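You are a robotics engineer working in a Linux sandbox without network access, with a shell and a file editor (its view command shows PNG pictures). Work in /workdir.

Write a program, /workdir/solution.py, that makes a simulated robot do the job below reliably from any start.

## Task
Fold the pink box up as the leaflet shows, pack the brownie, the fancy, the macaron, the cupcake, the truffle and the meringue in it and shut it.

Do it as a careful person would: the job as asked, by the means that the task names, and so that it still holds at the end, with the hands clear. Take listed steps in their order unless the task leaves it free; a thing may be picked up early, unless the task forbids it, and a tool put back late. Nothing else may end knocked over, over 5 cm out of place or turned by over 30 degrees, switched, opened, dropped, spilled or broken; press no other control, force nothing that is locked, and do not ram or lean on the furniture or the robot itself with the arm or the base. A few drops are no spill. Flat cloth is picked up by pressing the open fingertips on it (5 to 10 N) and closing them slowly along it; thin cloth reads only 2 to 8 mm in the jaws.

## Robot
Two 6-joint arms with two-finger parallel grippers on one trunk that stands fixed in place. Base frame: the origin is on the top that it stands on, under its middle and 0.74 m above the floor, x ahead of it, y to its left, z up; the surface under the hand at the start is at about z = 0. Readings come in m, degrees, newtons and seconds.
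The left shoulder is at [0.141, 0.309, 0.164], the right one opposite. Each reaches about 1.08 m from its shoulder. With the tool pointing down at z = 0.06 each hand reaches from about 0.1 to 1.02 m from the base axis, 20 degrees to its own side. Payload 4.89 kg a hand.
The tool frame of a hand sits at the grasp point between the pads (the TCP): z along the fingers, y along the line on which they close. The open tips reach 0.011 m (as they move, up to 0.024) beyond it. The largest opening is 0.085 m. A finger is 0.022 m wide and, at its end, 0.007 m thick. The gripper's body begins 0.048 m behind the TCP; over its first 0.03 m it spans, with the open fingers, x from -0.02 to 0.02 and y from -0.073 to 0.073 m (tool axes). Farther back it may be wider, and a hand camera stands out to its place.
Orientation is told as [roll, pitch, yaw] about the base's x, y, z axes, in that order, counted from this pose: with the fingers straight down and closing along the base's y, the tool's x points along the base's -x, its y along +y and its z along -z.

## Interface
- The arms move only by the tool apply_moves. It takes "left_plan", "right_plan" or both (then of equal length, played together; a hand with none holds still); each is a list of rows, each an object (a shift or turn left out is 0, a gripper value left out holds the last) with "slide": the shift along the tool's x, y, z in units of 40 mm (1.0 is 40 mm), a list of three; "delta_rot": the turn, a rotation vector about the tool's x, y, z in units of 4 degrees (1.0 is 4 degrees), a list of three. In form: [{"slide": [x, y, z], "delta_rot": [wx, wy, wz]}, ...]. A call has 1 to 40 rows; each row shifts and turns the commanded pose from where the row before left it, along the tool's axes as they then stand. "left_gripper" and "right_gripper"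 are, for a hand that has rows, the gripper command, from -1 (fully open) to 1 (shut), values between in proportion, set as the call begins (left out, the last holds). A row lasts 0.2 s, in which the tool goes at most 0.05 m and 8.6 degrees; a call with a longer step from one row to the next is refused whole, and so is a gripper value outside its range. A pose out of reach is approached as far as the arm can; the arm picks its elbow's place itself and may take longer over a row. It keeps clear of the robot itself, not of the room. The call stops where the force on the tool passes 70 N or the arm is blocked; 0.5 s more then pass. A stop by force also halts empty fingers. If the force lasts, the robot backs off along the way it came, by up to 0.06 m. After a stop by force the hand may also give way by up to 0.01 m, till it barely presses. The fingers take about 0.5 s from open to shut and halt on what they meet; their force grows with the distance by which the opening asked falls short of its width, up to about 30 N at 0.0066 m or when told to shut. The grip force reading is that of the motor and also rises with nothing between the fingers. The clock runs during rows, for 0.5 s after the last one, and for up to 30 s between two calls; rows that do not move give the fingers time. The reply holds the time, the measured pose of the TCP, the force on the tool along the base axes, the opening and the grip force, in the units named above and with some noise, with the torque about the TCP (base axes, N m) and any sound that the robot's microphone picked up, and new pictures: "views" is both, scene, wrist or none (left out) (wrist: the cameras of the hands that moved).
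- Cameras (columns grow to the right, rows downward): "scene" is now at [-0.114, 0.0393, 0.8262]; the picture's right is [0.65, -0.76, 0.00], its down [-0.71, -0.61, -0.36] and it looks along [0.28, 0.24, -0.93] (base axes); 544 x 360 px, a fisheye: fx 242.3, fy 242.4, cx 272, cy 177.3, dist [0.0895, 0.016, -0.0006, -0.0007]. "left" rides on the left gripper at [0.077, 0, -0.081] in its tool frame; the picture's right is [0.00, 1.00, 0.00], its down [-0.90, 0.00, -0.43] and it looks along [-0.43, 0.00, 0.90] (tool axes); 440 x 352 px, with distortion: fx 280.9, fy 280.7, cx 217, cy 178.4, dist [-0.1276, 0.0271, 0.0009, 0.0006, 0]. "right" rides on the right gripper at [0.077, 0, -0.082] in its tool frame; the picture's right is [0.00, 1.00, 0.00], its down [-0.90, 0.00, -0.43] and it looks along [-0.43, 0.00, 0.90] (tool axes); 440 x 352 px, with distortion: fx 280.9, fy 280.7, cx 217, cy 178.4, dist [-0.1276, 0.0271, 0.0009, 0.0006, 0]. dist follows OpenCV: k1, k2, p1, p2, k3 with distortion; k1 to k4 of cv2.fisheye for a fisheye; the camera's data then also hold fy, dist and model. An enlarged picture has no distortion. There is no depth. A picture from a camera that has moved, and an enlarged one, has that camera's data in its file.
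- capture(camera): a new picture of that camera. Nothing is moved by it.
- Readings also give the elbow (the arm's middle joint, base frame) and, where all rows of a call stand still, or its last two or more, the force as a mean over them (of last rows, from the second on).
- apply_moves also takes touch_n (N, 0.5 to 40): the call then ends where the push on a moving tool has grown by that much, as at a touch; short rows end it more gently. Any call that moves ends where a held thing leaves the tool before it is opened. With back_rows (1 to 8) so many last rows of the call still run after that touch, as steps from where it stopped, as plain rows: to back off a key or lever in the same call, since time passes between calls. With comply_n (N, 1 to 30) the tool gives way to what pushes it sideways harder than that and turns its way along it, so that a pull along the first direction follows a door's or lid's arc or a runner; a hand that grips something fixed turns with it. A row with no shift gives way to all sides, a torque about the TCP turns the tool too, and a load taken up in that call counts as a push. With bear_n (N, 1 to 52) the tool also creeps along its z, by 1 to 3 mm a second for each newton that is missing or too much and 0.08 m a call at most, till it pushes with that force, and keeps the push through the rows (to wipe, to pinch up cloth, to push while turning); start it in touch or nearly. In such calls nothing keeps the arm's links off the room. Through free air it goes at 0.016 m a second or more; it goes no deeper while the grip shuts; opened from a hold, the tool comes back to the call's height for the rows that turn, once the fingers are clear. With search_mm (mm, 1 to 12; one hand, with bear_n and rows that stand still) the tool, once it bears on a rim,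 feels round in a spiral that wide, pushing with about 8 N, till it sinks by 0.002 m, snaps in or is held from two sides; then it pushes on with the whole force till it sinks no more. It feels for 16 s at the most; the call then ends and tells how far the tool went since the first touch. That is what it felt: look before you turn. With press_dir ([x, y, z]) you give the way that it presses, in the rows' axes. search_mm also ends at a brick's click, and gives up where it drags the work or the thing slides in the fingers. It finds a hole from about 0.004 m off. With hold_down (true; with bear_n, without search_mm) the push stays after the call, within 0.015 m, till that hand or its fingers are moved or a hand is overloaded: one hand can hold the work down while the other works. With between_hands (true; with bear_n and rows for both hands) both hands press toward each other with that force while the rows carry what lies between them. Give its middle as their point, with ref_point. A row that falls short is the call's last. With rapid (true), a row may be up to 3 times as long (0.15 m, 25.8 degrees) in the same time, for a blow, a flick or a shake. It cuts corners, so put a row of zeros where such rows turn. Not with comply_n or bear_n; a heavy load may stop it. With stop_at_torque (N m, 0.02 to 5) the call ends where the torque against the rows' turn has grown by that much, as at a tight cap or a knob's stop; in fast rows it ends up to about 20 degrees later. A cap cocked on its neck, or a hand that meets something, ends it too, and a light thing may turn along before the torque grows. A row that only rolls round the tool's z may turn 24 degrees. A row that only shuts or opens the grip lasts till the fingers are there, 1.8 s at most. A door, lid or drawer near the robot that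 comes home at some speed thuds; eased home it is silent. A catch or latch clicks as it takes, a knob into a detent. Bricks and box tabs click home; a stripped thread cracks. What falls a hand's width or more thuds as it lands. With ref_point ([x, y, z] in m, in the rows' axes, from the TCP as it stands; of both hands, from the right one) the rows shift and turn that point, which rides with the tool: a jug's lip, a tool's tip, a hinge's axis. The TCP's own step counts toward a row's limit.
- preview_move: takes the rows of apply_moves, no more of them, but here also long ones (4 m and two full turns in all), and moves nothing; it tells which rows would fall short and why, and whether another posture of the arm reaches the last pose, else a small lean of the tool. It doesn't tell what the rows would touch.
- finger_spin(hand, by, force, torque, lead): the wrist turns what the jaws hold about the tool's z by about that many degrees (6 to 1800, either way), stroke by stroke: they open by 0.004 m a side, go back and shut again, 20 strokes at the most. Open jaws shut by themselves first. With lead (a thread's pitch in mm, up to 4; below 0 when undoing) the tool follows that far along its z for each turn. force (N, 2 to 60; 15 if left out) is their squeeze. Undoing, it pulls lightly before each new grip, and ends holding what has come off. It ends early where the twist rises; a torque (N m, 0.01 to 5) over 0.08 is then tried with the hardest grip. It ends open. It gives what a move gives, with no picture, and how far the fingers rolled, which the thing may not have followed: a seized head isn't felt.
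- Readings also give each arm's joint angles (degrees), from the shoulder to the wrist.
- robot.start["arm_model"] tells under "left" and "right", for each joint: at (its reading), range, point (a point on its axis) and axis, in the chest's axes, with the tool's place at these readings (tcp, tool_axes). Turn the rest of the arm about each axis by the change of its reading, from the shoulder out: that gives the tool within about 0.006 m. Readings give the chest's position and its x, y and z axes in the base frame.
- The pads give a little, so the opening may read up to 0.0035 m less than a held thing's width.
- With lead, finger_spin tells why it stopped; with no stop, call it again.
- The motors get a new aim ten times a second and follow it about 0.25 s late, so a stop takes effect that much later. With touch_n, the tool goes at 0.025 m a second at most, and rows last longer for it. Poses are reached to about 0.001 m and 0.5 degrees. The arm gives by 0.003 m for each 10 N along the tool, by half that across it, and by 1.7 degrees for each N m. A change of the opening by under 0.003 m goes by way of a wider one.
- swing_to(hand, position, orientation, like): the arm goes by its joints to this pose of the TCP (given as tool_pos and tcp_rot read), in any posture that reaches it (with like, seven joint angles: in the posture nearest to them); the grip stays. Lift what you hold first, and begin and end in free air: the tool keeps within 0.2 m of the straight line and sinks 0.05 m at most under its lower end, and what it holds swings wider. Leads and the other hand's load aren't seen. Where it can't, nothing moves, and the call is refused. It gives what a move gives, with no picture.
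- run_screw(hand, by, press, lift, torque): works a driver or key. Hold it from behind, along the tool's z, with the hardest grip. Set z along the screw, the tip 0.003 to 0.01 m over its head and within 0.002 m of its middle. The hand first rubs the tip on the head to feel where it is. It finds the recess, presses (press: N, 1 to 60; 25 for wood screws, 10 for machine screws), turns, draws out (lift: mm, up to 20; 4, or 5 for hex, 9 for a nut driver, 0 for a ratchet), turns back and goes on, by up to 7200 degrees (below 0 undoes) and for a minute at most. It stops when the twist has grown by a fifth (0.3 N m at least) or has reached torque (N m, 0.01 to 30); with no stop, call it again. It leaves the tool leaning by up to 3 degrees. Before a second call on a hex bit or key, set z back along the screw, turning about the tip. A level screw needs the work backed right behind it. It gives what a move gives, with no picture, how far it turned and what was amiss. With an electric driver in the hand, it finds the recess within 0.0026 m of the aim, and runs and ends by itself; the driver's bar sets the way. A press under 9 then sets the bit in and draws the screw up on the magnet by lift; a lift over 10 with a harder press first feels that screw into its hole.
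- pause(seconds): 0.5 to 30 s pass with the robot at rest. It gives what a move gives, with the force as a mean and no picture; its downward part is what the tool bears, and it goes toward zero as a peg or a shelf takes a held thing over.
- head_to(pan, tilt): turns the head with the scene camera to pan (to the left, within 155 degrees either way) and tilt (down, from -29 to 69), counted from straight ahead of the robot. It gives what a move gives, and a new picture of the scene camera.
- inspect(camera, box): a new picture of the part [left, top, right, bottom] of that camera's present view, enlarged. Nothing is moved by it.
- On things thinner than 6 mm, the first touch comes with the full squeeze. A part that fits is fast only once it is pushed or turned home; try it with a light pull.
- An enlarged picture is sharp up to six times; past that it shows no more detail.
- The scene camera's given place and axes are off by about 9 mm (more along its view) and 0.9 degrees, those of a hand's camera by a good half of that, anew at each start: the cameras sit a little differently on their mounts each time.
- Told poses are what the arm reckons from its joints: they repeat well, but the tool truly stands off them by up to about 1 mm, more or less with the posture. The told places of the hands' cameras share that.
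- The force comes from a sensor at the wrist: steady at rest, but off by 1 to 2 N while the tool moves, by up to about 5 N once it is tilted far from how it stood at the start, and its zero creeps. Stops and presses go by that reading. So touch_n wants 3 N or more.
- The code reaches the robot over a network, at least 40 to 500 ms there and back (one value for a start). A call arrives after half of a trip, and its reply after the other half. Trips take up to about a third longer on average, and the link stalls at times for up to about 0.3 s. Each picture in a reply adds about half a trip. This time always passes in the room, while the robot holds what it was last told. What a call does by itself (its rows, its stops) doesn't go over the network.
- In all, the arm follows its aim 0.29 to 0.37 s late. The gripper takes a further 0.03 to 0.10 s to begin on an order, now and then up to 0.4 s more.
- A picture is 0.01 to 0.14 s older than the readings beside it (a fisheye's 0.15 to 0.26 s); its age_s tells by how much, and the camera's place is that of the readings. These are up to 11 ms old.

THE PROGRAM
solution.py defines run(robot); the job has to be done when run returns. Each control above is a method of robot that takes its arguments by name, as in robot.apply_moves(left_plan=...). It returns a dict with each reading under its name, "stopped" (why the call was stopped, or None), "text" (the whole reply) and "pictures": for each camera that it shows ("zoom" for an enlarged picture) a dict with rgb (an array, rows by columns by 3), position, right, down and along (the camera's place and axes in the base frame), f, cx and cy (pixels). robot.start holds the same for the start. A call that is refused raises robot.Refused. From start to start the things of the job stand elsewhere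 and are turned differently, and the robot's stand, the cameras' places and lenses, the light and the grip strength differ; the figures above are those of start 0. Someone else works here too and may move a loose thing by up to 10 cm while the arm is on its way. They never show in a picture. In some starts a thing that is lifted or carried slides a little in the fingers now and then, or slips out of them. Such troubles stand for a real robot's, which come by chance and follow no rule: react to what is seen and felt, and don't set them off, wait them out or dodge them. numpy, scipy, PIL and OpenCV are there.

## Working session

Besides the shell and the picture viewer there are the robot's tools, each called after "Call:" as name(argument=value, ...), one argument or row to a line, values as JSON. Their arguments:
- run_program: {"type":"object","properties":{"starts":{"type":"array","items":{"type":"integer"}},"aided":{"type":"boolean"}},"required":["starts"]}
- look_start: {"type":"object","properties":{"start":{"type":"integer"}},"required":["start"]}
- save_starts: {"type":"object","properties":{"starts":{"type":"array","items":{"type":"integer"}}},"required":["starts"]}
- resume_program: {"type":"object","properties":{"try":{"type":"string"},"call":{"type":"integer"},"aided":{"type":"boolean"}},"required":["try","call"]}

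Start 0 reads:
time_s: 0.0
left_tool_pos: [0.4043, 0.5061, 0.3208]
left_tcp_rot: [0.1, 0.0, 0.0]
left_wrist_force: [0.0, 0.0, 0.0]
left_moment: [0.0, 0.0, 0.0]
left_opening: 0.0853
left_grasp_force: 0.0
left_joint angles: [-36.2, -22.6, 0.0, 111.7, 89.1, 90.1, -36.2]
left_elbow: [-0.0679, 0.3179, 0.5561]
right_tool_pos: [0.4728, 0.0414, 0.2903]
right_tcp_rot: [0.0, 0.0, 0.0]
right_wrist_force: [0.0, 0.0, 0.0]
right_moment: [0.0, 0.0, 0.0]
right_opening: 0.0853
right_grasp_force: 0.0
right_joint angles: [35.7, 15.7, 0.0, 80.3, 96.0, 90.0, 35.7]
right_elbow: [0.1488, -0.347, 0.573]
chest position: [0.0001, 0.0001, 0.1642]
chest axes: [[1.0, 0.0, 0.0], [0.0, 1.0, 0.0], [0.0, 0.0, 1.0]]
head pan, tilt: [40.6, 68.8]
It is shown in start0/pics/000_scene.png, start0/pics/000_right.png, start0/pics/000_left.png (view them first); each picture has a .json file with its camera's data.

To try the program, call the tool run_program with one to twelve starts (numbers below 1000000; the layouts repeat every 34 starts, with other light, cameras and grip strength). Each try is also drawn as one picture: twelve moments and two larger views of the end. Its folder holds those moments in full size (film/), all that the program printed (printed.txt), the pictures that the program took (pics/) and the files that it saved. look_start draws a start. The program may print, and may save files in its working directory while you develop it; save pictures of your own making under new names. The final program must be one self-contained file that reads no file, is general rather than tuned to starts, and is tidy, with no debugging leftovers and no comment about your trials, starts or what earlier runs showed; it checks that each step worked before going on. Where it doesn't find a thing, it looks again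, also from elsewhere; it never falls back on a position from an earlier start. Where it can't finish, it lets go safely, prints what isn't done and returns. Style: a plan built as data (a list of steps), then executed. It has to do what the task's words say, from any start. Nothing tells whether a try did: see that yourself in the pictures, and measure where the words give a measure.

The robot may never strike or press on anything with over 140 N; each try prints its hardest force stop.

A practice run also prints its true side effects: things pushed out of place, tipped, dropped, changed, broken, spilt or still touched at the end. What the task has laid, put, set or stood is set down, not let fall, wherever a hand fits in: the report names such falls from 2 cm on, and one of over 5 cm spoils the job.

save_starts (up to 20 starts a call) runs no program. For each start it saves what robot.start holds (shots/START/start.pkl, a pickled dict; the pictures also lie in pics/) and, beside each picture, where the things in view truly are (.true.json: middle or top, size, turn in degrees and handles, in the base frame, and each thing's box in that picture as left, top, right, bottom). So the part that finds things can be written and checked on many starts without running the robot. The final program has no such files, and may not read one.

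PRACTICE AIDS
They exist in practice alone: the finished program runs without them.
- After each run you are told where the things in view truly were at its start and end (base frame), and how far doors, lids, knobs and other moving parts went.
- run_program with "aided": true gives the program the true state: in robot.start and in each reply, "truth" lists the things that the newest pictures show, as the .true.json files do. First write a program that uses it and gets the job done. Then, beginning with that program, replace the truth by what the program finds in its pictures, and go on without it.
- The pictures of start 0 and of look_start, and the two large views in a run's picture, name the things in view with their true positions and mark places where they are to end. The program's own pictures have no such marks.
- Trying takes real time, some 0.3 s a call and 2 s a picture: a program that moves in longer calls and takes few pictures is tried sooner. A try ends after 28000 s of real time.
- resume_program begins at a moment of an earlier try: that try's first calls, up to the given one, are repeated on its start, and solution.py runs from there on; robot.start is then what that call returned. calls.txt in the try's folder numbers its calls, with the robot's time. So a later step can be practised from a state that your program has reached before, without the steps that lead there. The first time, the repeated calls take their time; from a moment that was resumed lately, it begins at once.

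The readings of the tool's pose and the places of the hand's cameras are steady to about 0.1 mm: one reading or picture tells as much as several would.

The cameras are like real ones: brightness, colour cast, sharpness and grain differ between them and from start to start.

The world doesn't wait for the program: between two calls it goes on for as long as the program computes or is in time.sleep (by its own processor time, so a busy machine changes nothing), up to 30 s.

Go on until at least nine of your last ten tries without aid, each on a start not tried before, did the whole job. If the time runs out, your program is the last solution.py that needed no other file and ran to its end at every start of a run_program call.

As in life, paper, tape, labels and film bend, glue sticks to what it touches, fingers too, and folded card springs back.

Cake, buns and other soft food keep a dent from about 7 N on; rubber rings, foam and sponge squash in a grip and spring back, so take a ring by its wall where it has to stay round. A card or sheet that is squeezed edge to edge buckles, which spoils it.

```bash
cd /workdir; ls -laR . | head -60; cat start0/pics/*.json; nproc; free -g; python3 -c "import cv2, numpy, scipy; print(cv2.__version__, numpy.__version__, scipy.__version__)"; pip list 2>/dev/null | head -80
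```

```text
.:
total 16
drwxr-xr-x  4 agent agent 4096 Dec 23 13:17 .
drwxr-xr-x 22 root  root  4096 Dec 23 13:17 ..
drwxr-xr-x  2 agent agent 4096 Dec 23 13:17 pics
drwxr-xr-x  3 agent agent 4096 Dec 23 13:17 start0

./pics:
total 8
drwxr-xr-x 2 agent agent 4096 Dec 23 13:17 .
drwxr-xr-x 4 agent agent 4096 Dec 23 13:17 ..

./start0:
total 12
drwxr-xr-x 3 agent agent 4096 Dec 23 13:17 .
drwxr-xr-x 4 agent agent 4096 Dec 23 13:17 ..
drwxr-xr-x 2 agent agent 4096 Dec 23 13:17 pics

./start0/pics:
total 676
drwxr-xr-x 2 agent agent   4096 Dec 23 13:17 .
drwxr-xr-x 3 agent agent   4096 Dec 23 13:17 ..
-rw-r--r-- 1 agent agent    268 Jan  1  1970 000_left.json
-rw-r--r-- 1 agent agent 207563 Jan  1  1970 000_left.png
-rw-r--r-- 1 agent agent    273 Jan  1  1970 000_right.json
-rw-r--r-- 1 agent agent 183530 Jan  1  1970 000_right.png
-rw-r--r-- 1 agent agent    273 Jan  1  1970 000_scene.json
-rw-r--r-- 1 agent agent 276386 Jan  1  1970 000_scene.png
{"position": [0.3278, 0.5056, 0.4023], "right": [-0.0006, 1.0, 0.0], "down": [0.9019, 0.0006, 0.432], "along": [0.432, 0.0003, -0.9019], "f": 280.9, "cx": 217.0, "cy": 178.4, "fy": 280.7, "dist": [-0.1276, 0.0271, 0.0009, 0.0006, 0], "model": "radial", "age_s": 0.039}{"position": [0.3958, 0.0407, 0.3719], "right": [-0.0004, 1.0, -0.0011], "down": [0.902, 0.0008, 0.4318], "along": [0.4318, -0.0008, -0.902], "f": 280.9, "cx": 217.0, "cy": 178.4, "fy": 280.7, "dist": [-0.1276, 0.0271, 0.0009, 0.0006, 0], "model": "radial", "age_s": 0.048}{"position": [-0.114, 0.0393, 0.8262], "right": [0.6501, -0.7598, 0.0], "down": [-0.7082, -0.6059, -0.3624], "along": [0.2753, 0.2356, -0.932], "f": 242.3, "cx": 272.0, "cy": 177.3, "fy": 242.4, "dist": [0.0895, 0.016, -0.0006, -0.0007], "model": "fisheye", "age_s": 0.247}2
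               total        used        free      shared  buff/cache   available
Mem:               3           0           3           0           0           3
Swap:              0           0           0
4.12.0 2.3.5 1.16.1
```

View /workdir/start0/pics/000_scene.png

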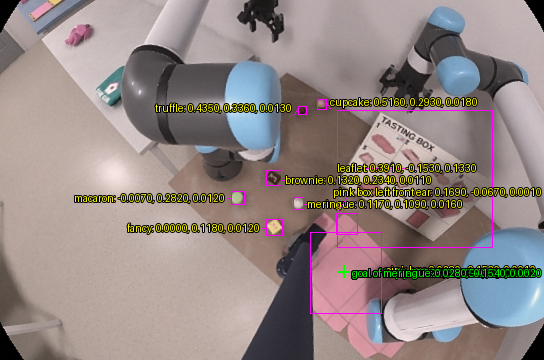

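View /workdir/start0/pics/000_right.png

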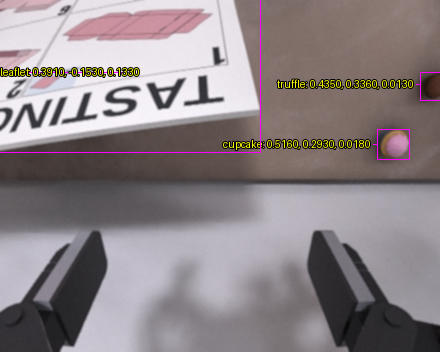

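View /workdir/start0/pics/000_left.png

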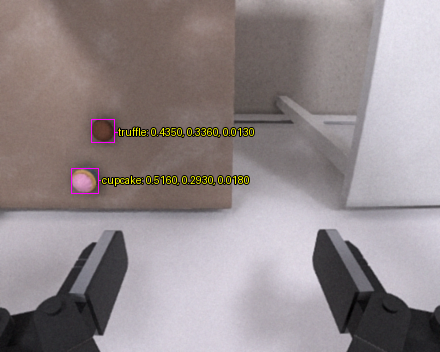

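Call:
save_starts(
  starts=[0,1,2,3,4,5,6,7,8,9,10,11],
)

```text
shots/0: start.pkl, pics/000_scene.true.json, pics/000_right.true.json, pics/000_left.true.json
shots/1: start.pkl, pics/000_scene.true.json, pics/000_right.true.json, pics/000_left.true.json
shots/2: start.pkl, pics/000_scene.true.json, pics/000_right.true.json, pics/000_left.true.json
shots/3: start.pkl, pics/000_scene.true.json, pics/000_right.true.json, pics/000_left.true.json
shots/4: start.pkl, pics/000_scene.true.json, pics/000_right.true.json, pics/000_left.true.json
shots/5: start.pkl, pics/000_scene.true.json, pics/000_right.true.json, pics/000_left.true.json
shots/6: start.pkl, pics/000_scene.true.json, pics/000_right.true.json, pics/000_left.true.json
shots/7: start.pkl, pics/000_scene.true.json, pics/000_right.true.json, pics/000_left.true.json
shots/8: start.pkl, pics/000_scene.true.json, pics/000_right.true.json, pics/000_left.true.json
shots/9: start.pkl, pics/000_scene.true.json, pics/000_right.true.json, pics/000_left.true.json
shots/10: start.pkl, pics/000_scene.true.json, pics/000_right.true.json, pics/000_left.true.json
shots/11: start.pkl, pics/000_scene.true.json, pics/000_right.true.json, pics/000_left.true.json
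```

Call:
look_start(
  start=1,
)

```text
time_s: 0.0
left_tool_pos: [0.4795, 0.438, 0.3137]
left_tcp_rot: [0.0, 0.0, 0.0]
left_wrist_force: [0.0, 0.0, 0.0]
left_moment: [0.0, 0.0, 0.0]
left_opening: 0.0853
left_grasp_force: 0.1
left_joint angles: [-21.1, -12.7, 0.0, 106.0, 93.4, 90.0, -21.1]
left_elbow: [-0.025, 0.3799, 0.5791]
right_tool_pos: [0.5593, -0.0468, 0.2465]
right_tcp_rot: [0.0, 0.0, 0.0]
right_wrist_force: [0.0, 0.0, 0.0]
right_moment: [0.0, 0.0, 0.0]
right_opening: 0.0853
right_grasp_force: 0.1
right_joint angles: [24.4, 17.1, 0.0, 84.9, 102.1, 90.0, 24.4]
right_elbow: [0.171, -0.3619, 0.57]
chest position: [-0.0, 0.0, 0.1642]
chest axes: [[1.0, 0.0, 0.0], [0.0, 1.0, 0.0], [0.0, 0.0, 1.0]]
head pan, tilt: [26.6, 59.5]
pictures: runs/002_start1/pics/000_scene.png, runs/002_start1/pics/000_right.png, runs/002_start1/pics/000_left.png
```

```bash
cd /workdir; cat shots/0/pics/000_scene.true.json; echo; python3 -c "
import pickle
d=pickle.load(open('shots/0/start.pkl','rb'))
for k,v in d.items():
    if k=='pictures':
        for c,p in v.items(): print(c,{a:(b if a!='rgb' else b.shape) for a,b in p.items()})
    else: print(k,repr(v))
"; ls -R shots/0
```

```text
{"time_s": 0.0, "things": [{"name": "pink box", "centre": [0.028, -0.153, 0.001], "size": [0.202, 0.159, 0.002], "yaw": 171.0, "tilt": 0, "foot_top_z": [0.0, 0.002], "box": [310, 232, 381, 313]}, {"name": "brownie", "centre": [0.132, 0.234, 0.011], "size": [0.046, 0.034, 0.022], "yaw": 96.0, "tilt": 0, "foot_top_z": [0.0, 0.022], "box": [266, 170, 281, 185]}, {"name": "pink box inside", "top": [0.028, -0.154, 0.002], "size": [0.176, 0.126], "yaw": 171.0}, {"name": "fancy", "centre": [0.0, 0.118, 0.012], "size": [0.04, 0.04, 0.024], "yaw": 76.0, "tilt": 0, "foot_top_z": [0.0, 0.024], "box": [266,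 219, 282, 235]}, {"name": "macaron", "centre": [-0.007, 0.282, 0.012], "size": [0.041, 0.041, 0.023], "yaw": 158.0, "tilt": 0, "foot_top_z": [0.0, 0.023], "box": [231, 191, 244, 204]}, {"name": "cupcake", "centre": [0.516, 0.293, 0.018], "size": [0.04, 0.04, 0.037], "yaw": 25.0, "tilt": 0, "foot_top_z": [0.0, 0.037], "box": [317, 99, 326, 109]}, {"name": "truffle", "centre": [0.435, 0.336, 0.013], "size": [0.031, 0.031, 0.027], "yaw": -91.0, "tilt": 0, "foot_top_z": [0.0, 0.027], "box": [298, 106, 306, 114]}, {"name": "meringue", "centre": [0.117, 0.109, 0.016], "size": [0.04, 0.04, 0.031], "yaw": 134.0, "tilt": 0, "foot_top_z": [0.0, 0.031], "box": [293, 197, 303, 209]}, {"name": "leaflet", "centre": [0.391, -0.153, 0.133], "size": [0.42, 0.193, 0.265], "yaw": -83.0, "tilt": 0, "foot_top_z": [0.0, 0.265], "box": [337, 110, 492, 247]}, {"name": "pink box left front ear", "centre": [0.169, -0.067, 0.001], "handles": [[0.162, -0.043, 0.001]], "moves": "turns", "axis": [0.99, -0.15, 0.0], "pivot": [0.165, -0.096, 0.001], "now": -0.0, "shut_open": [90.0, 0.0], "box": [336, 213, 357, 234]}]}
stopped None
text 'time_s: 0.0\nleft_tool_pos: [0.4043, 0.5061, 0.3208]\nleft_tcp_rot: [0.1, 0.0, 0.0]\nleft_wrist_force: [0.0, 0.0, 0.0]\nleft_moment: [0.0, 0.0, 0.0]\nleft_opening: 0.0853\nleft_grasp_force: 0.0\nleft_joint angles: [-36.2, -22.6, 0.0, 111.7, 89.1, 90.1, -36.2]\nleft_elbow: [-0.0679, 0.3179, 0.5561]\nright_tool_pos: [0.4728, 0.0414, 0.2903]\nright_tcp_rot: [0.0, 0.0, 0.0]\nright_wrist_force: [0.0, 0.0, 0.0]\nright_moment: [0.0, 0.0, 0.0]\nright_opening: 0.0853\nright_grasp_force: 0.0\nright_joint angles: [35.7, 15.7, 0.0, 80.3, 96.0, 90.0, 35.7]\nright_elbow: [0.1488, -0.347, 0.573]\nchest position: [0.0001, 0.0001, 0.1642]\nchest axes: [[1.0, 0.0, 0.0], [0.0, 1.0, 0.0],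 [0.0, 0.0, 1.0]]\nhead pan, tilt: [40.6, 68.8]'
time_s 0.0
left_tool_pos [0.4043, 0.5061, 0.3208]
left_tcp_rot [0.1, 0.0, 0.0]
left_wrist_force [0.0, 0.0, 0.0]
left_moment [0.0, 0.0, 0.0]
left_opening 0.0853
left_grasp_force 0.0
left_joint angles [-36.2, -22.6, 0.0, 111.7, 89.1, 90.1, -36.2]
left_elbow [-0.0679, 0.3179, 0.5561]
right_tool_pos [0.4728, 0.0414, 0.2903]
right_tcp_rot [0.0, 0.0, 0.0]
right_wrist_force [0.0, 0.0, 0.0]
right_moment [0.0, 0.0, 0.0]
right_opening 0.0853
right_grasp_force 0.0
right_joint angles [35.7, 15.7, 0.0, 80.3, 96.0, 90.0, 35.7]
right_elbow [0.1488, -0.347, 0.573]
chest position [0.0001, 0.0001, 0.1642]
chest axes [[1.0, 0.0, 0.0], [0.0, 1.0, 0.0], [0.0, 0.0, 1.0]]
head pan, tilt [40.6, 68.8]
scene {'position': array([-0.114 ,  0.0393,  0.8262]), 'right': array([ 0.6501, -0.7598,  0.    ]), 'down': array([-0.7082, -0.6059, -0.3624]), 'along': array([ 0.2753,  0.2356, -0.932 ]), 'f': 242.3, 'cx': 272.0, 'cy': 177.3, 'fy': 242.4, 'dist': array([ 0.0895,  0.016 , -0.0006, -0.0007]), 'model': 'fisheye', 'age_s': 0.247, 'rgb': (360, 544, 3)}
right {'position': array([0.3958, 0.0407, 0.3719]), 'right': array([-4.0e-04,  1.0e+00, -1.1e-03]), 'down': array([9.020e-01, 8.000e-04, 4.318e-01]), 'along': array([ 4.318e-01, -8.000e-04, -9.020e-01]), 'f': 280.9, 'cx': 217.0, 'cy': 178.4, 'fy': 280.7, 'dist': array([-0.1276,  0.0271,  0.0009,  0.0006,  0.    ]), 'model': 'radial', 'age_s': 0.048, 'rgb': (352, 440, 3)}
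left {'position': array([0.3278, 0.5056, 0.4023]), 'right': array([-6.e-04,  1.e+00,  0.e+00]), 'down': array([9.019e-01, 6.000e-04, 4.320e-01]), 'along': array([ 4.320e-01,  3.000e-04, -9.019e-01]), 'f': 280.9, 'cx': 217.0, 'cy': 178.4, 'fy': 280.7, 'dist': array([-0.1276,  0.0271,  0.0009,  0.0006,  0.    ]), 'model': 'radial', 'age_s': 0.039, 'rgb': (352, 440, 3)}
arm_model {'left': {'at': [-36.18, -22.61, 0.0, 111.68, 89.12, 90.06, -36.15], 'range': [[-170.0, 170.0], [-95.0, 112.0], [0.0, 0.0], [2.0, 164.0], [-66.0, 273.0], [-170.0, 170.0], [-175.0, 175.0]], 'point': [[0.06, 0.42, 0.0], [0.1415, 0.3086, 0.0], [0.1415, 0.3086, 0.0], [-0.0678, 0.3179, 0.3924], [0.2486, 0.5492, 0.3987], [0.3236, 0.4467, 0.3987], [0.4043, 0.5059, 0.2988]], 'axis': [[0.0, 0.0, -1.0], [-0.5903, 0.8072, 0.0], [0.0, 0.0, 0.0], [-0.5903, 0.8072, 0.0], [0.5903, -0.8072, 0.0], [0.8072, 0.5903, 0.0009], [-0.0001, -0.0014, 1.0]], 'slides': [False, False, False, False, False, False, False], 'tcp': [0.4043, 0.5061, 0.1568], 'tool_axes': [[-1.0, -0.0004, -0.0001], [-0.0004, 1.0, 0.0014], [0.0001, 0.0014, -1.0]]}, 'right': {'at': [35.7, 15.69, 0.0, 80.29, 95.96, 90.0, 35.69], 'range': [[-170.0, 170.0], [-95.0, 112.0], [0.0, 0.0], [2.0, 164.0], [-66.0, 273.0], [-170.0, 170.0], [-175.0, 175.0]], 'point': [[0.06, -0.42, 0.0], [-0.0205, -0.3079, 0.0], [-0.0205, -0.3079, 0.0], [0.1492, -0.3473, 0.4092], [0.4659, -0.1198, 0.3684], [0.3918, -0.0166, 0.3684], [0.473, 0.0417, 0.2684]], 'axis': [[0.0, 0.0, 1.0], [-0.5835, 0.8121, 0.0], [0.0, 0.0, 0.0], [-0.5835, 0.8121, 0.0], [0.5835, -0.8121, 0.0], [-0.8121, -0.5835, 0.0003], [-0.0003, -0.0002, -1.0]], 'slides': [False, False, False, False, False, False, False], 'tcp': [0.4729, 0.0417, 0.1263], 'tool_axes': [[-1.0, -0.0001, 0.0003], [-0.0001, 1.0, -0.0002], [-0.0003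, -0.0002, -1.0]]}}
shots/0:
pics
start.pkl

shots/0/pics:
000_left.json
000_left.png
000_left.true.json
000_right.json
000_right.png
000_right.true.json
000_scene.json
000_scene.png
000_scene.true.json
```

```bash
cd /workdir; mkdir -p tmp; python3 -c "
import pickle,cv2,numpy as np
ims=[]
for i in range(12):
    d=pickle.load(open(f'shots/{i}/start.pkl','rb'))
    ims.append(d['pictures']['scene']['rgb'][:,:,::-1])
    print(i,d['left_tool_pos'],d['right_tool_pos'],d['head pan, tilt'],d['pictures']['scene']['position'],d['chest position'])
cv2.imwrite('tmp/m.png',np.vstack([np.hstack(ims[i*3:i*3+3]) for i in range(4)]))
"
```

```text
0 [0.4043, 0.5061, 0.3208] [0.4728, 0.0414, 0.2903] [40.6, 68.8] [-0.114   0.0393  0.8262] [0.0001, 0.0001, 0.1642]
1 [0.4795, 0.438, 0.3137] [0.5593, -0.0468, 0.2465] [26.6, 59.5] [-0.0941  0.0329  0.8371] [-0.0, 0.0, 0.1642]
2 [0.4192, 0.3729, 0.3021] [0.5581, -0.056, 0.2417] [30.3, 68.8] [-0.1077  0.0305  0.8263] [0.0001, -0.0002, 0.1642]
3 [0.4965, 0.4184, 0.2618] [0.559, -0.0413, 0.2785] [32.1, 61.9] [-0.1003  0.0374  0.8341] [0.0, 0.0002, 0.1638]
4 [0.2896, 0.7531, 0.2443] [0.4713, 0.0548, 0.2883] [19.9, 68.8] [-0.103   0.0206  0.8263] [0.0001, -0.0001, 0.1638]
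5 [0.4632, 0.3165, 0.2616] [0.5335, -0.174, 0.2981] [20.6, 68.8] [-0.1033  0.0213  0.8262] [-0.0, 0.0001, 0.1639]
6 [0.5453, 0.4862, 0.2353] [0.3876, 0.0285, 0.3214] [-30.5, 62.2] [-0.0997 -0.0355  0.8337] [0.0002, -0.0001, 0.1638]
7 [0.5185, 0.547, 0.327] [0.5613, -0.0082, 0.2397] [-25.6, 68.8] [-0.1033 -0.0272  0.8202] [-0.0001, 0.0001, 0.1639]
8 [0.5554, 0.3945, 0.2715] [0.5558, -0.0773, 0.3148] [23.3, 67.3] [-0.1024  0.0249  0.8279] [0.0001, 0.0, 0.1639]
9 [0.4353, 0.4482, 0.3026] [0.474, -0.0274, 0.267] [-19.5, 68.8] [-0.1029 -0.0202  0.8263] [-0.0, -0.0001, 0.164]
10 [0.5765, 0.4269, 0.309] [0.5501, -0.108, 0.3285] [31.6, 68.8] [-0.1084  0.0317  0.8263] [-0.0001, -0.0001, 0.1641]
11 [0.5015, 0.4098, 0.3407] [0.4677, -0.0775, 0.3395] [9.1, 52.2] [-0.0783  0.0131  0.8471] [-0.0, -0.0001, 0.1641]
```

View /workdir/tmp/m.png

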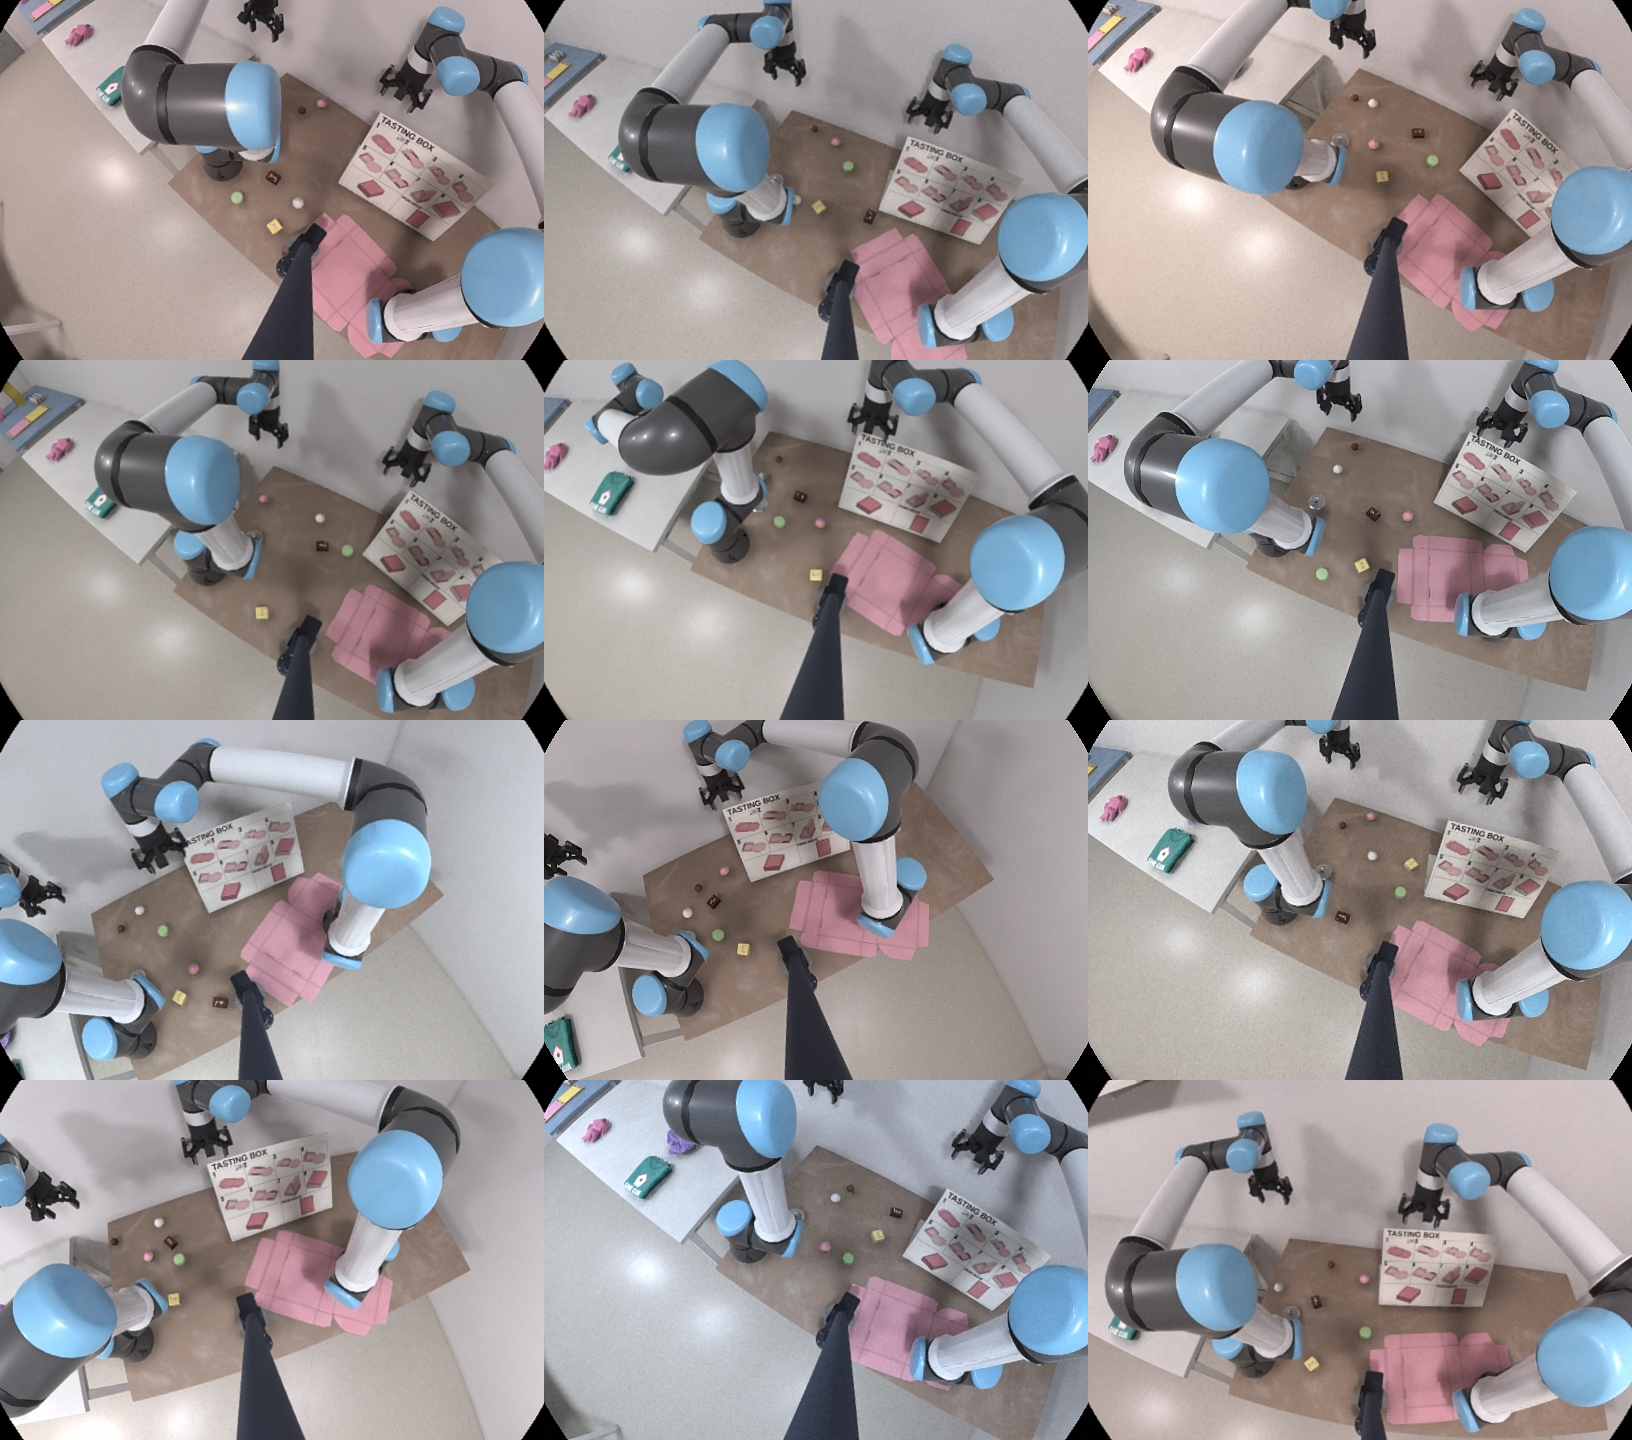

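```bash
cd /workdir; cat > solution.py <<'E'
def run(robot):
    r=robot.inspect(camera="scene", box=[285,140,415,232])
    for b in ([288,150,352,195],[345,150,412,195],[288,182,352,228],[345,182,412,228]):
        robot.inspect(camera="scene", box=b)
    robot.inspect(camera="scene", box=[265,240,440,355])
    print(r['text'], r['pictures']['zoom'].keys(), r['pictures']['zoom']['rgb'].shape)
    print(r.get('truth'))
    print(dir(robot))
E
```

```text
(no output)
```

Call:
run_program(
  starts=[11],
  aided=true,
)

```text
start 11: the program ran to its end; ended at 2 s after 6 calls; force stops 0; side effects: none; picture: runs/003_start11/film.png
truly, at the start (base frame, m): pink box middle [0.102, -0.176, 0.001], turned -171.0 degrees; brownie middle [0.315, 0.255, 0.011], turned 32.0 degrees; pink box inside top [0.102, -0.177, 0.002], turned -171.0 degrees; fancy middle [0.079, 0.21, 0.012], turned 143.0 degrees; macaron middle [0.225, 0.05, 0.012], turned -107.0 degrees; cupcake middle [0.446, 0.087, 0.018], turned -100.0 degrees; truffle middle [0.5, 0.239, 0.013], turned -21.0 degrees; meringue middle [0.355, 0.428, 0.016], turned -75.0 degrees; leaflet middle [0.466, -0.183, 0.133], turned -84.0 degrees; pink box left side middle [0.228, -0.156, 0.001], turned to 0.0 degrees (shut 90.0, open 0.0); plug middle [0.25, 0.34, 0.014], turned -168.0 degrees; pink box left front ear middle [0.211, -0.051, 0.001], turned to -0.0 degrees (shut 90.0, open 0.0); pink box left back ear middle [0.244, -0.26, 0.001], turned to 0.0 degrees (shut 90.0, open 0.0)
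truly, at the end (base frame, m): pink box middle [0.102, -0.176, 0.001], turned -171.0 degrees; brownie middle [0.315, 0.255, 0.011], turned 32.0 degrees; pink box inside top [0.102, -0.177, 0.002], turned -171.0 degrees; fancy middle [0.079, 0.21, 0.012], turned 143.0 degrees; macaron middle [0.225, 0.05, 0.012], turned -107.0 degrees; cupcake middle [0.446, 0.087, 0.018], turned -100.0 degrees; truffle middle [0.5, 0.239, 0.013], turned -21.0 degrees; meringue middle [0.355, 0.428, 0.016], turned -75.0 degrees; leaflet middle [0.466, -0.183, 0.133], turned -84.0 degrees; pink box left side middle [0.228, -0.156, 0.001], turned to 0.0 degrees (shut 90.0, open 0.0); plug middle [0.25, 0.34, 0.014], turned -168.0 degrees; pink box left front ear middle [0.211, -0.051, 0.001], turned to -0.0 degrees (shut 90.0, open 0.0); pink box left back ear middle [0.244, -0.26, 0.001], turned to 0.0 degrees (shut 90.0, open 0.0)
truly, parts that move: pink box left side turns from 90 (shut) to 0 (open) degrees: 0 at the start, 0 to 0 on the way, 0 at the end; pink box left front ear turns from 90 (shut) to 0 (open) degrees: -0 at the start, -0 to -0 on the way, -0 at the end; pink box left back ear turns from 90 (shut) to 0 (open) degrees: 0 at the start, 0 to 0 on the way, 0 at the end
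'f', 'cx', 'cy', 'age_s', 'rgb']) (544, 544, 3)
[{'name': 'pink box', 'centre': [0.102, -0.176, 0.001], 'size': [0.202, 0.159, 0.002], 'yaw': -171.0, 'tilt': 0, 'foot_top_z': [0.0, 0.002]}, {'name': 'brownie', 'centre': [0.315, 0.255, 0.011], 'size': [0.046, 0.034, 0.022], 'yaw': 32.0, 'tilt': 0, 'foot_top_z': [0.0, 0.022]}, {'name': 'pink box inside', 'top': [0.102, -0.177, 0.002], 'size': [0.176, 0.126], 'yaw': -171.0}, {'name': 'fancy', 'centre': [0.079, 0.21, 0.012], 'size': [0.04, 0.04, 0.024], 'yaw': 143.0, 'tilt': 0, 'foot_top_z': [0.0, 0.024]}, {'name': 'macaron', 'centre': [0.225, 0.05, 0.012], 'size': [0.041, 0.041, 0.023], 'yaw': -107.0, 'tilt': 0, 'foot_top_z': [0.0, 0.023]}, {'name': 'cupcake', 'centre': [0.446, 0.087, 0.018], 'size': [0.04, 0.04, 0.037], 'yaw': -100.0, 'tilt': 0, 'foot_top_z': [0.0, 0.037]}, {'name': 'truffle', 'centre': [0.5, 0.239, 0.013], 'size': [0.031, 0.031, 0.027], 'yaw': -21.0, 'tilt': 0, 'foot_top_z': [0.0, 0.027]}, {'name': 'meringue', 'centre': [0.355, 0.428, 0.016], 'size': [0.04, 0.04, 0.031], 'yaw': -75.0, 'tilt': 0, 'foot_top_z': [0.0, 0.031]}, {'name': 'leaflet', 'centre': [0.466, -0.183, 0.133], 'size': [0.42, 0.193, 0.265], 'yaw': -84.0, 'tilt': 0, 'foot_top_z': [0.0, 0.265]}, {'name': 'pink box left side', 'centre': [0.228, -0.156, 0.001], 'moves': 'turns', 'axis': [0.16, -0.99, 0.0], 'pivot': [0.202, -0.161, 0.001], 'now': 0.0, 'shut_open': [90.0, 0.0]}, {'name': 'plug', 'centre': [0.25, 0.34, 0.014], 'size': [0.068, 0.068, 0.027], 'yaw': -168.0, 'tilt': 0, 'foot_top_z': [0.0, 0.027], 'handles': [[0.25, 0.34, 0.023]]}, {'name': 'pink box left front ear', 'centre': [0.211, -0.051, 0.001], 'handles': [[0.197, -0.031, 0.001]], 'moves': 'turns', 'axis': [0.99, 0.16, 0.0], 'pivot': [0.216, -0.08, 0.001], 'now': -0.0, 'shut_open':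 [90.0, 0.0]}, {'name': 'pink box left back ear', 'centre': [0.244, -0.26, 0.001], 'handles': [[0.237, -0.283, 0.001]], 'moves': 'turns', 'axis': [-0.99, -0.16, 0.0], 'pivot': [0.24, -0.233, 0.001], 'now': 0.0, 'shut_open': [90.0, 0.0]}]
['Refused', '__class__', '__delattr__', '__dict__', '__dir__', '__doc__', '__eq__', '__firstlineno__', '__format__', '__ge__', '__getattr__', '__getattribute__', '__getstate__', '__gt__', '__hash__', '__init__', '__init_subclass__', '__le__', '__lt__', '__module__', '__ne__', '__new__', '__reduce__', '__reduce_ex__', '__repr__', '__setattr__', '__sizeof__', '__static_attributes__', '__str__', '__subclasshook__', '__weakref__', '_answer', '_n', 'start']
```

Call:
save_starts(
  starts=[12,13,14,15,16,17,18,19,20,21,22,23],
)

```text
shots/12: start.pkl, pics/000_scene.true.json, pics/000_right.true.json, pics/000_left.true.json
shots/13: start.pkl, pics/000_scene.true.json, pics/000_right.true.json, pics/000_left.true.json
shots/14: start.pkl, pics/000_scene.true.json, pics/000_right.true.json, pics/000_left.true.json
shots/15: start.pkl, pics/000_scene.true.json, pics/000_right.true.json, pics/000_left.true.json
shots/16: start.pkl, pics/000_scene.true.json, pics/000_right.true.json, pics/000_left.true.json
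shots/17: start.pkl, pics/000_scene.true.json, pics/000_right.true.json, pics/000_left.true.json
shots/18: start.pkl, pics/000_scene.true.json, pics/000_right.true.json, pics/000_left.true.json
shots/19: start.pkl, pics/000_scene.true.json, pics/000_right.true.json, pics/000_left.true.json
start 20: the simulator could not run this start; take another
shots/21: start.pkl, pics/000_scene.true.json, pics/000_right.true.json, pics/000_left.true.json
shots/22: start.pkl, pics/000_scene.true.json, pics/000_right.true.json, pics/000_left.true.json
shots/23: start.pkl, pics/000_scene.true.json, pics/000_right.true.json, pics/000_left.true.json
```

```bash
cd /workdir; ls -R runs/003_start11; cat runs/003_start11/calls.txt; python3 -c "
import json,glob
for i in range(24):
    try: t=json.load(open(f'shots/{i}/pics/000_scene.true.json'))['things']
    except: continue
    print(i)
    for x in t:
        print('   ',x['name'],x.get('centre',x.get('top')),x.get('size'),x.get('yaw'),x.get('pivot',''),x.get('axis',''))
" | head -150
```

```text
runs/003_start11:
calls.txt
film
film.png
pics
printed.txt
solution.py

runs/003_start11/film:
00_0s.png
01_0s.png
02_0s.png
03_0s.png
04_0s.png
05_0s.png
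06_2s.png
07_2s.png
08_2s.png
09_2s.png
10_2s.png
11_2s.png

runs/003_start11/pics:
000_left.json
000_left.png
000_right.json
000_right.png
000_scene.json
000_scene.png
001_zoom.json
001_zoom.png
002_zoom.json
002_zoom.png
003_zoom.json
003_zoom.png
004_zoom.json
004_zoom.png
005_zoom.json
005_zoom.png
006_zoom.json
006_zoom.png
1 0.1 s inspect
2 0.3 s inspect
3 0.6 s inspect
4 0.9 s inspect
5 1.1 s inspect
6 1.4 s inspect
0
    pink box [0.028, -0.153, 0.001] [0.202, 0.159, 0.002] 171.0  
    brownie [0.132, 0.234, 0.011] [0.046, 0.034, 0.022] 96.0  
    pink box inside [0.028, -0.154, 0.002] [0.176, 0.126] 171.0  
    fancy [0.0, 0.118, 0.012] [0.04, 0.04, 0.024] 76.0  
    macaron [-0.007, 0.282, 0.012] [0.041, 0.041, 0.023] 158.0  
    cupcake [0.516, 0.293, 0.018] [0.04, 0.04, 0.037] 25.0  
    truffle [0.435, 0.336, 0.013] [0.031, 0.031, 0.027] -91.0  
    meringue [0.117, 0.109, 0.016] [0.04, 0.04, 0.031] 134.0  
    leaflet [0.391, -0.153, 0.133] [0.42, 0.193, 0.265] -83.0  
    pink box left front ear [0.169, -0.067, 0.001] None None [0.165, -0.096, 0.001] [0.99, -0.15, 0.0]
1
    pink box [0.087, -0.188, 0.001] [0.202, 0.159, 0.002] 142.0  
    brownie [0.273, 0.003, 0.011] [0.046, 0.034, 0.022] 0.0  
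    pink box inside [0.087, -0.189, 0.002] [0.176, 0.126] 142.0  
    fancy [0.224, 0.186, 0.012] [0.04, 0.04, 0.024] -25.0  
    macaron [0.438, 0.157, 0.012] [0.041, 0.041, 0.023] -136.0  
    cupcake [0.524, 0.252, 0.018] [0.04, 0.04, 0.037] -9.0  
    truffle [0.555, 0.369, 0.013] [0.031, 0.031, 0.027] -21.0  
    meringue [0.217, 0.278, 0.016] [0.04, 0.04, 0.031] 19.0  
    leaflet [0.429, -0.22, 0.133] [0.42, 0.193, 0.265] -85.0  
    plug [0.25, 0.39, 0.014] [0.068, 0.068, 0.027] -168.0  
    pink box left front ear [0.253, -0.183, 0.001] None None [0.235, -0.206, 0.001] [0.78, -0.62, 0.0]
    pink box inner wall [0.188, -0.061, 0.001] None None [0.172, -0.081, 0.001] [0.78, -0.62, 0.0]
2
    pink box [0.078, -0.175, 0.001] [0.202, 0.159, 0.002] 167.0  
    brownie [0.433, 0.093, 0.011] [0.046, 0.034, 0.022] -58.0  
    pink box inside [0.078, -0.176, 0.002] [0.176, 0.126] 167.0  
    fancy [0.199, 0.126, 0.012] [0.04, 0.04, 0.024] -144.0  
    macaron [0.354, -0.005, 0.012] [0.041, 0.041, 0.023] 18.0  
    cupcake [0.296, 0.218, 0.018] [0.04, 0.04, 0.037] 61.0  
    truffle [0.455, 0.395, 0.013] [0.031, 0.031, 0.027] 105.0  
    meringue [0.472, 0.318, 0.016] [0.04, 0.04, 0.031] -130.0  
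    plug [0.25, 0.34, 0.014] [0.068, 0.068, 0.027] -168.0  
    leaflet [0.414, -0.34, 0.133] [0.42, 0.193, 0.265] -105.0  
    pink box left front ear [0.226, -0.101, 0.001] None None [0.22, -0.129, 0.001] [0.97, -0.23, 0.0]
3
    pink box [0.152, -0.25, 0.001] [0.202, 0.159, 0.002] 178.0  
    brownie [0.348, 0.095, 0.011] [0.046, 0.034, 0.022] -62.0  
    pink box inside [0.152, -0.251, 0.002] [0.176, 0.126] 178.0  
    fancy [0.019, 0.157, 0.012] [0.04, 0.04, 0.024] -146.0  
    macaron [0.381, 0.004, 0.012] [0.041, 0.041, 0.023] 34.0  
    cupcake [0.42, 0.401, 0.018] [0.04, 0.04, 0.037] -161.0  
    meringue [0.462, 0.159, 0.016] [0.04, 0.04, 0.031] -152.0  
    leaflet [0.443, -0.281, 0.133] [0.42, 0.193, 0.265] -104.0  
    plug [0.25, 0.34, 0.014] [0.068, 0.068, 0.027] -168.0  
    pink box left front ear [0.283, -0.149, 0.001] None None [0.282, -0.178, 0.001] [1.0, -0.04, 0.0]
    pink box left side [0.279, -0.255, 0.001] None None [0.253, -0.254, 0.001] [-0.04, -1.0, 0.0]
4
    pink box [0.136, -0.165, 0.001] [0.202, 0.159, 0.002] 166.0  
    brownie [0.333, 0.246, 0.011] [0.046, 0.034, 0.022] 86.0  
    pink box inside [0.135, -0.167, 0.002] [0.176, 0.126] 166.0  
    fancy [0.064, 0.079, 0.012] [0.04, 0.04, 0.024] -73.0  
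    macaron [0.206, 0.279, 0.012] [0.041, 0.041, 0.023] 124.0  
    cupcake [0.252, 0.131, 0.018] [0.04, 0.04, 0.037] -58.0  
    truffle [0.475, 0.405, 0.013] [0.031, 0.031, 0.027] -94.0  
    meringue [0.373, 0.431, 0.016] [0.04, 0.04, 0.031] 157.0  
    leaflet [0.441, -0.117, 0.133] [0.42, 0.193, 0.265] -90.0  
    pink box left front ear [0.285, -0.093, 0.001] None None [0.278, -0.122, 0.001] [0.97, -0.24, 0.0]
    pink box inner wall [0.175, -0.008, 0.001] None None [0.169, -0.033, 0.001] [0.97, -0.24, 0.0]
    pink box wall top [0.169, -0.035, 0.001] None None [0.168, -0.038, 0.001] [0.97, -0.24, 0.0]
    plug [0.25, 0.39, 0.014] [0.068, 0.068, 0.027] -168.0  
    pink box left side [0.259, -0.197, 0.001] None None [0.234, -0.19, 0.001] [-0.24, -0.97, 0.0]
    pink box front wall [0.162, -0.063, 0.001] None None [0.155, -0.088, 0.001] [0.97, -0.24, 0.0]
5
    pink box [0.153, -0.22, 0.001] [0.202, 0.159, 0.002] -163.0  
    brownie [0.277, 0.119, 0.011] [0.046, 0.034, 0.022] -112.0  
    pink box inside [0.153, -0.221, 0.002] [0.176, 0.126] -163.0  
    fancy [0.079, 0.086, 0.012] [0.04, 0.04, 0.024] 49.0  
    macaron [0.002, 0.201, 0.012] [0.041, 0.041, 0.023] -130.0  
    cupcake [0.314, -0.002, 0.018] [0.04, 0.04, 0.037] 120.0  
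    truffle [0.55, 0.304, 0.013] [0.031, 0.031, 0.027] 152.0  
    meringue [0.418, 0.326, 0.016] [0.04, 0.04, 0.031] -57.0  
    leaflet [0.482, -0.302, 0.133] [0.42, 0.193, 0.265] -98.0  
    plug [0.25, 0.34, 0.014] [0.068, 0.068, 0.027] -168.0  
    pink box left back ear [0.305, -0.283, 0.001] None None [0.297, -0.256, 0.001] [-0.96, -0.29, 0.0]
    pink box left side [0.274, -0.183, 0.001] None None [0.249, -0.19, 0.001] [0.29, -0.96, 0.0]
    pink box left lid wing [0.327, -0.387, 0.001] None None [0.307, -0.39, 0.001] [0.29, -0.96, 0.0]
    pink box left front ear [0.243, -0.081, 0.001] None None [0.252, -0.109, 0.001] [0.96, 0.29, 0.0]
6
    pink box [0.076, -0.219, 0.001] [0.202, 0.159, 0.002] -154.0  
    brownie [0.033, 0.099, 0.011] [0.046, 0.034, 0.022] 54.0  
    pink box inside [0.076, -0.22, 0.002] [0.176, 0.126] -154.0  
    fancy [0.114, 0.216, 0.012] [0.04, 0.04, 0.024] 127.0  
    macaron [0.373, 0.182, 0.012] [0.041, 0.041, 0.023] 153.0  
    cupcake [0.179, 0.131, 0.018] [0.04, 0.04, 0.037] 46.0  
    truffle [0.472, 0.347, 0.013] [0.031, 0.031, 0.027] -87.0  
    meringue [0.515, 0.25, 0.016] [0.04, 0.04, 0.031] 108.0  
    leaflet [0.435, -0.222, 0.133] [0.42, 0.193, 0.265] -94.0  
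    plug [0.25, 0.34, 0.014] [0.068, 0.068, 0.027] -168.0  
    pink box left front ear [0.143, -0.068, 0.001] None None [0.156, -0.094, 0.001] [0.9, 0.44, 0.0]
    pink box left side [0.19, -0.163, 0.001] None None [0.167, -0.175, 0.001] [0.44, -0.9, 0.0]
7
    pink box [0.091, -0.235, 0.001] [0.202, 0.159, 0.002] 144.0  
    brownie [0.343, 0.194, 0.011] [0.046, 0.034, 0.022] -63.0  
    pink box inside [0.091, -0.236, 0.002] [0.176, 0.126] 144.0  
    fancy [0.122, 0.15, 0.012] [0.04, 0.04, 0.024] 151.0  
    macaron [0.212, 0.219, 0.012] [0.041, 0.041, 0.023] -157.0  
    cupcake [0.447, 0.112, 0.018] [0.04, 0.04, 0.037] -55.0  
    truffle [0.428, 0.236, 0.013] [0.031, 0.031, 0.027] 84.0  
    meringue [0.351, 0.31, 0.016] [0.04, 0.04, 0.031] 100.0  
    leaflet [0.43, -0.188, 0.133] [0.42, 0.193, 0.265] -96.0  
    pink box left front ear [0.257, -0.225, 0.001] None None [0.24, -0.249, 0.001] [0.8, -0.59, 0.0]
8
    pink box [0.054, -0.177, 0.001] [0.202, 0.159, 0.002] 173.0  
    brownie [0.112, 0.189, 0.011] [0.046, 0.034, 0.022] 94.0  
    pink box inside [0.054, -0.178, 0.002] [0.176, 0.126] 173.0  
    fancy [0.416, 0.036, 0.012] [0.04, 0.04, 0.024] 150.0  
    macaron [0.286, 0.035, 0.012] [0.041, 0.041, 0.023] -124.0  
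    cupcake [0.571, 0.273, 0.018] [0.04, 0.04, 0.037] 173.0  
    truffle [0.48, 0.365, 0.013] [0.031, 0.031, 0.027] 57.0  
    meringue [0.393, 0.193, 0.016] [0.04, 0.04, 0.031] -8.0  
    leaflet [0.446, -0.24, 0.133] [0.42, 0.193, 0.265] -79.0  
    plug [0.25, 0.34, 0.014] [0.068, 0.068, 0.027] -168.0  
9
    pink box [0.092, -0.216, 0.001] [0.202, 0.159, 0.002] 142.0  
    brownie [0.374, 0.208, 0.011] [0.046, 0.034, 0.022] -149.0  
    pink box inside [0.091, -0.217, 0.002] [0.176, 0.126] 142.0  
    fancy [0.154, 0.236, 0.012] [0.04, 0.04, 0.024] -97.0  
    macaron [0.294, 0.187, 0.012] [0.041, 0.041, 0.023] 166.0  
    cupcake [0.345, 0.301, 0.018] [0.04, 0.04, 0.037] -139.0  
    truffle [0.463, 0.442, 0.013] [0.031, 0.031, 0.027] 104.0  
    meringue [0.483, 0.242, 0.016] [0.04, 0.04, 0.031] 171.0  
    leaflet [0.405, -0.222, 0.133] [0.42, 0.193, 0.265] -87.0  
    pink box left front ear [0.258, -0.209, 0.001] None None [0.24, -0.233, 0.001] [0.79, -0.61, 0.0]
    pink box inner wall [0.191, -0.088, 0.001] None None [0.176, -0.108, 0.001] [0.79, -0.61, 0.0]
    pink box wall top [0.174, -0.11, 0.001] None None [0.173, -0.112, 0.001] [0.79, -0.61, 0.0]
    pink box front wall [0.157, -0.132, 0.001] None None [0.141, -0.153, 0.001] [0.79, -0.61, 0.0]
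10
    pink box [0.072, -0.18, 0.001] [0.202, 0.159, 0.002] -170.0  
    brownie [0.48, 0.008, 0.011] [0.046, 0.034, 0.022] -73.0  
    pink box inside [0.072, -0.181, 0.002] [0.176, 0.126] -170.0  
    fancy [0.344, 0.028, 0.012] [0.04, 0.04, 0.024] -136.0  
    macaron [0.202, 0.08, 0.012] [0.041, 0.041, 0.023] 119.0  
    cupcake [0.196, 0.172, 0.018] [0.04, 0.04, 0.037] 35.0  
    truffle [0.478, 0.221, 0.013] [0.031, 0.031, 0.027] -1.0  
    meringue [0.408, 0.251, 0.016] [0.04, 0.04, 0.031] -32.0  
    leaflet [0.421, -0.3, 0.133] [0.42, 0.193, 0.265] -90.0  
11
    pink box [0.102, -0.176, 0.001] [0.202, 0.159, 0.002] -171.0  
    brownie [0.315, 0.255, 0.011] [0.046, 0.034, 0.022] 32.0  
    pink box inside [0.102, -0.177, 0.002] [0.176, 0.126] -171.0  
    fancy [0.079, 0.21, 0.012] [0.04, 0.04, 0.024] 143.0  
    macaron [0.225, 0.05, 0.012] [0.041, 0.041, 0.023] -107.0  
    cupcake [0.446, 0.087, 0.018] [0.04, 0.04, 0.037] -100.0  
    truffle [0.5, 0.239, 0.013] [0.031, 0.031, 0.027] -21.0  
    meringue [0.355, 0.428, 0.016] [0.04, 0.04, 0.031] -75.0  
    leaflet [0.466, -0.183, 0.133] [0.42, 0.193, 0.265] -84.0  
    pink box left side [0.228, -0.156, 0.001] None None [0.202, -0.161, 0.001] [0.16, -0.99, 0.0]
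    plug [0.25, 0.34, 0.014] [0.068, 0.068, 0.027] -168.0  Exception ignored on flushing sys.stdout:
BrokenPipeError: [Errno 32] Broken pipe
```

```bash
cd /workdir; cat > mont.py <<'E'
import sys,cv2,numpy as np
# mont.py out cols [scale] files...
out=sys.argv[1]; cols=int(sys.argv[2]); sc=float(sys.argv[3]); fs=sys.argv[4:]
ims=[cv2.imread(f) for f in fs]
ims=[cv2.resize(i,None,fx=sc,fy=sc,interpolation=cv2.INTER_CUBIC if sc>1 else cv2.INTER_AREA) for i in ims]
H=max(i.shape[0] for i in ims);W=max(i.shape[1] for i in ims)
rows=(len(ims)+cols-1)//cols
M=np.zeros((rows*H,cols*W,3),np.uint8)
for k,i in enumerate(ims):
    cv2.putText(i,fs[k].split('/')[-1][:-4],(3,14),cv2.FONT_HERSHEY_SIMPLEX,0.5,(0,255,255),1)
    M[k//cols*H:k//cols*H+i.shape[0],k%cols*W:k%cols*W+i.shape[1]]=i
cv2.imwrite(out,M)
E
python3 mont.py tmp/m.png 3 1 runs/003_start11/pics/00[1-6]_zoom.png
```

```text
(no output)
```

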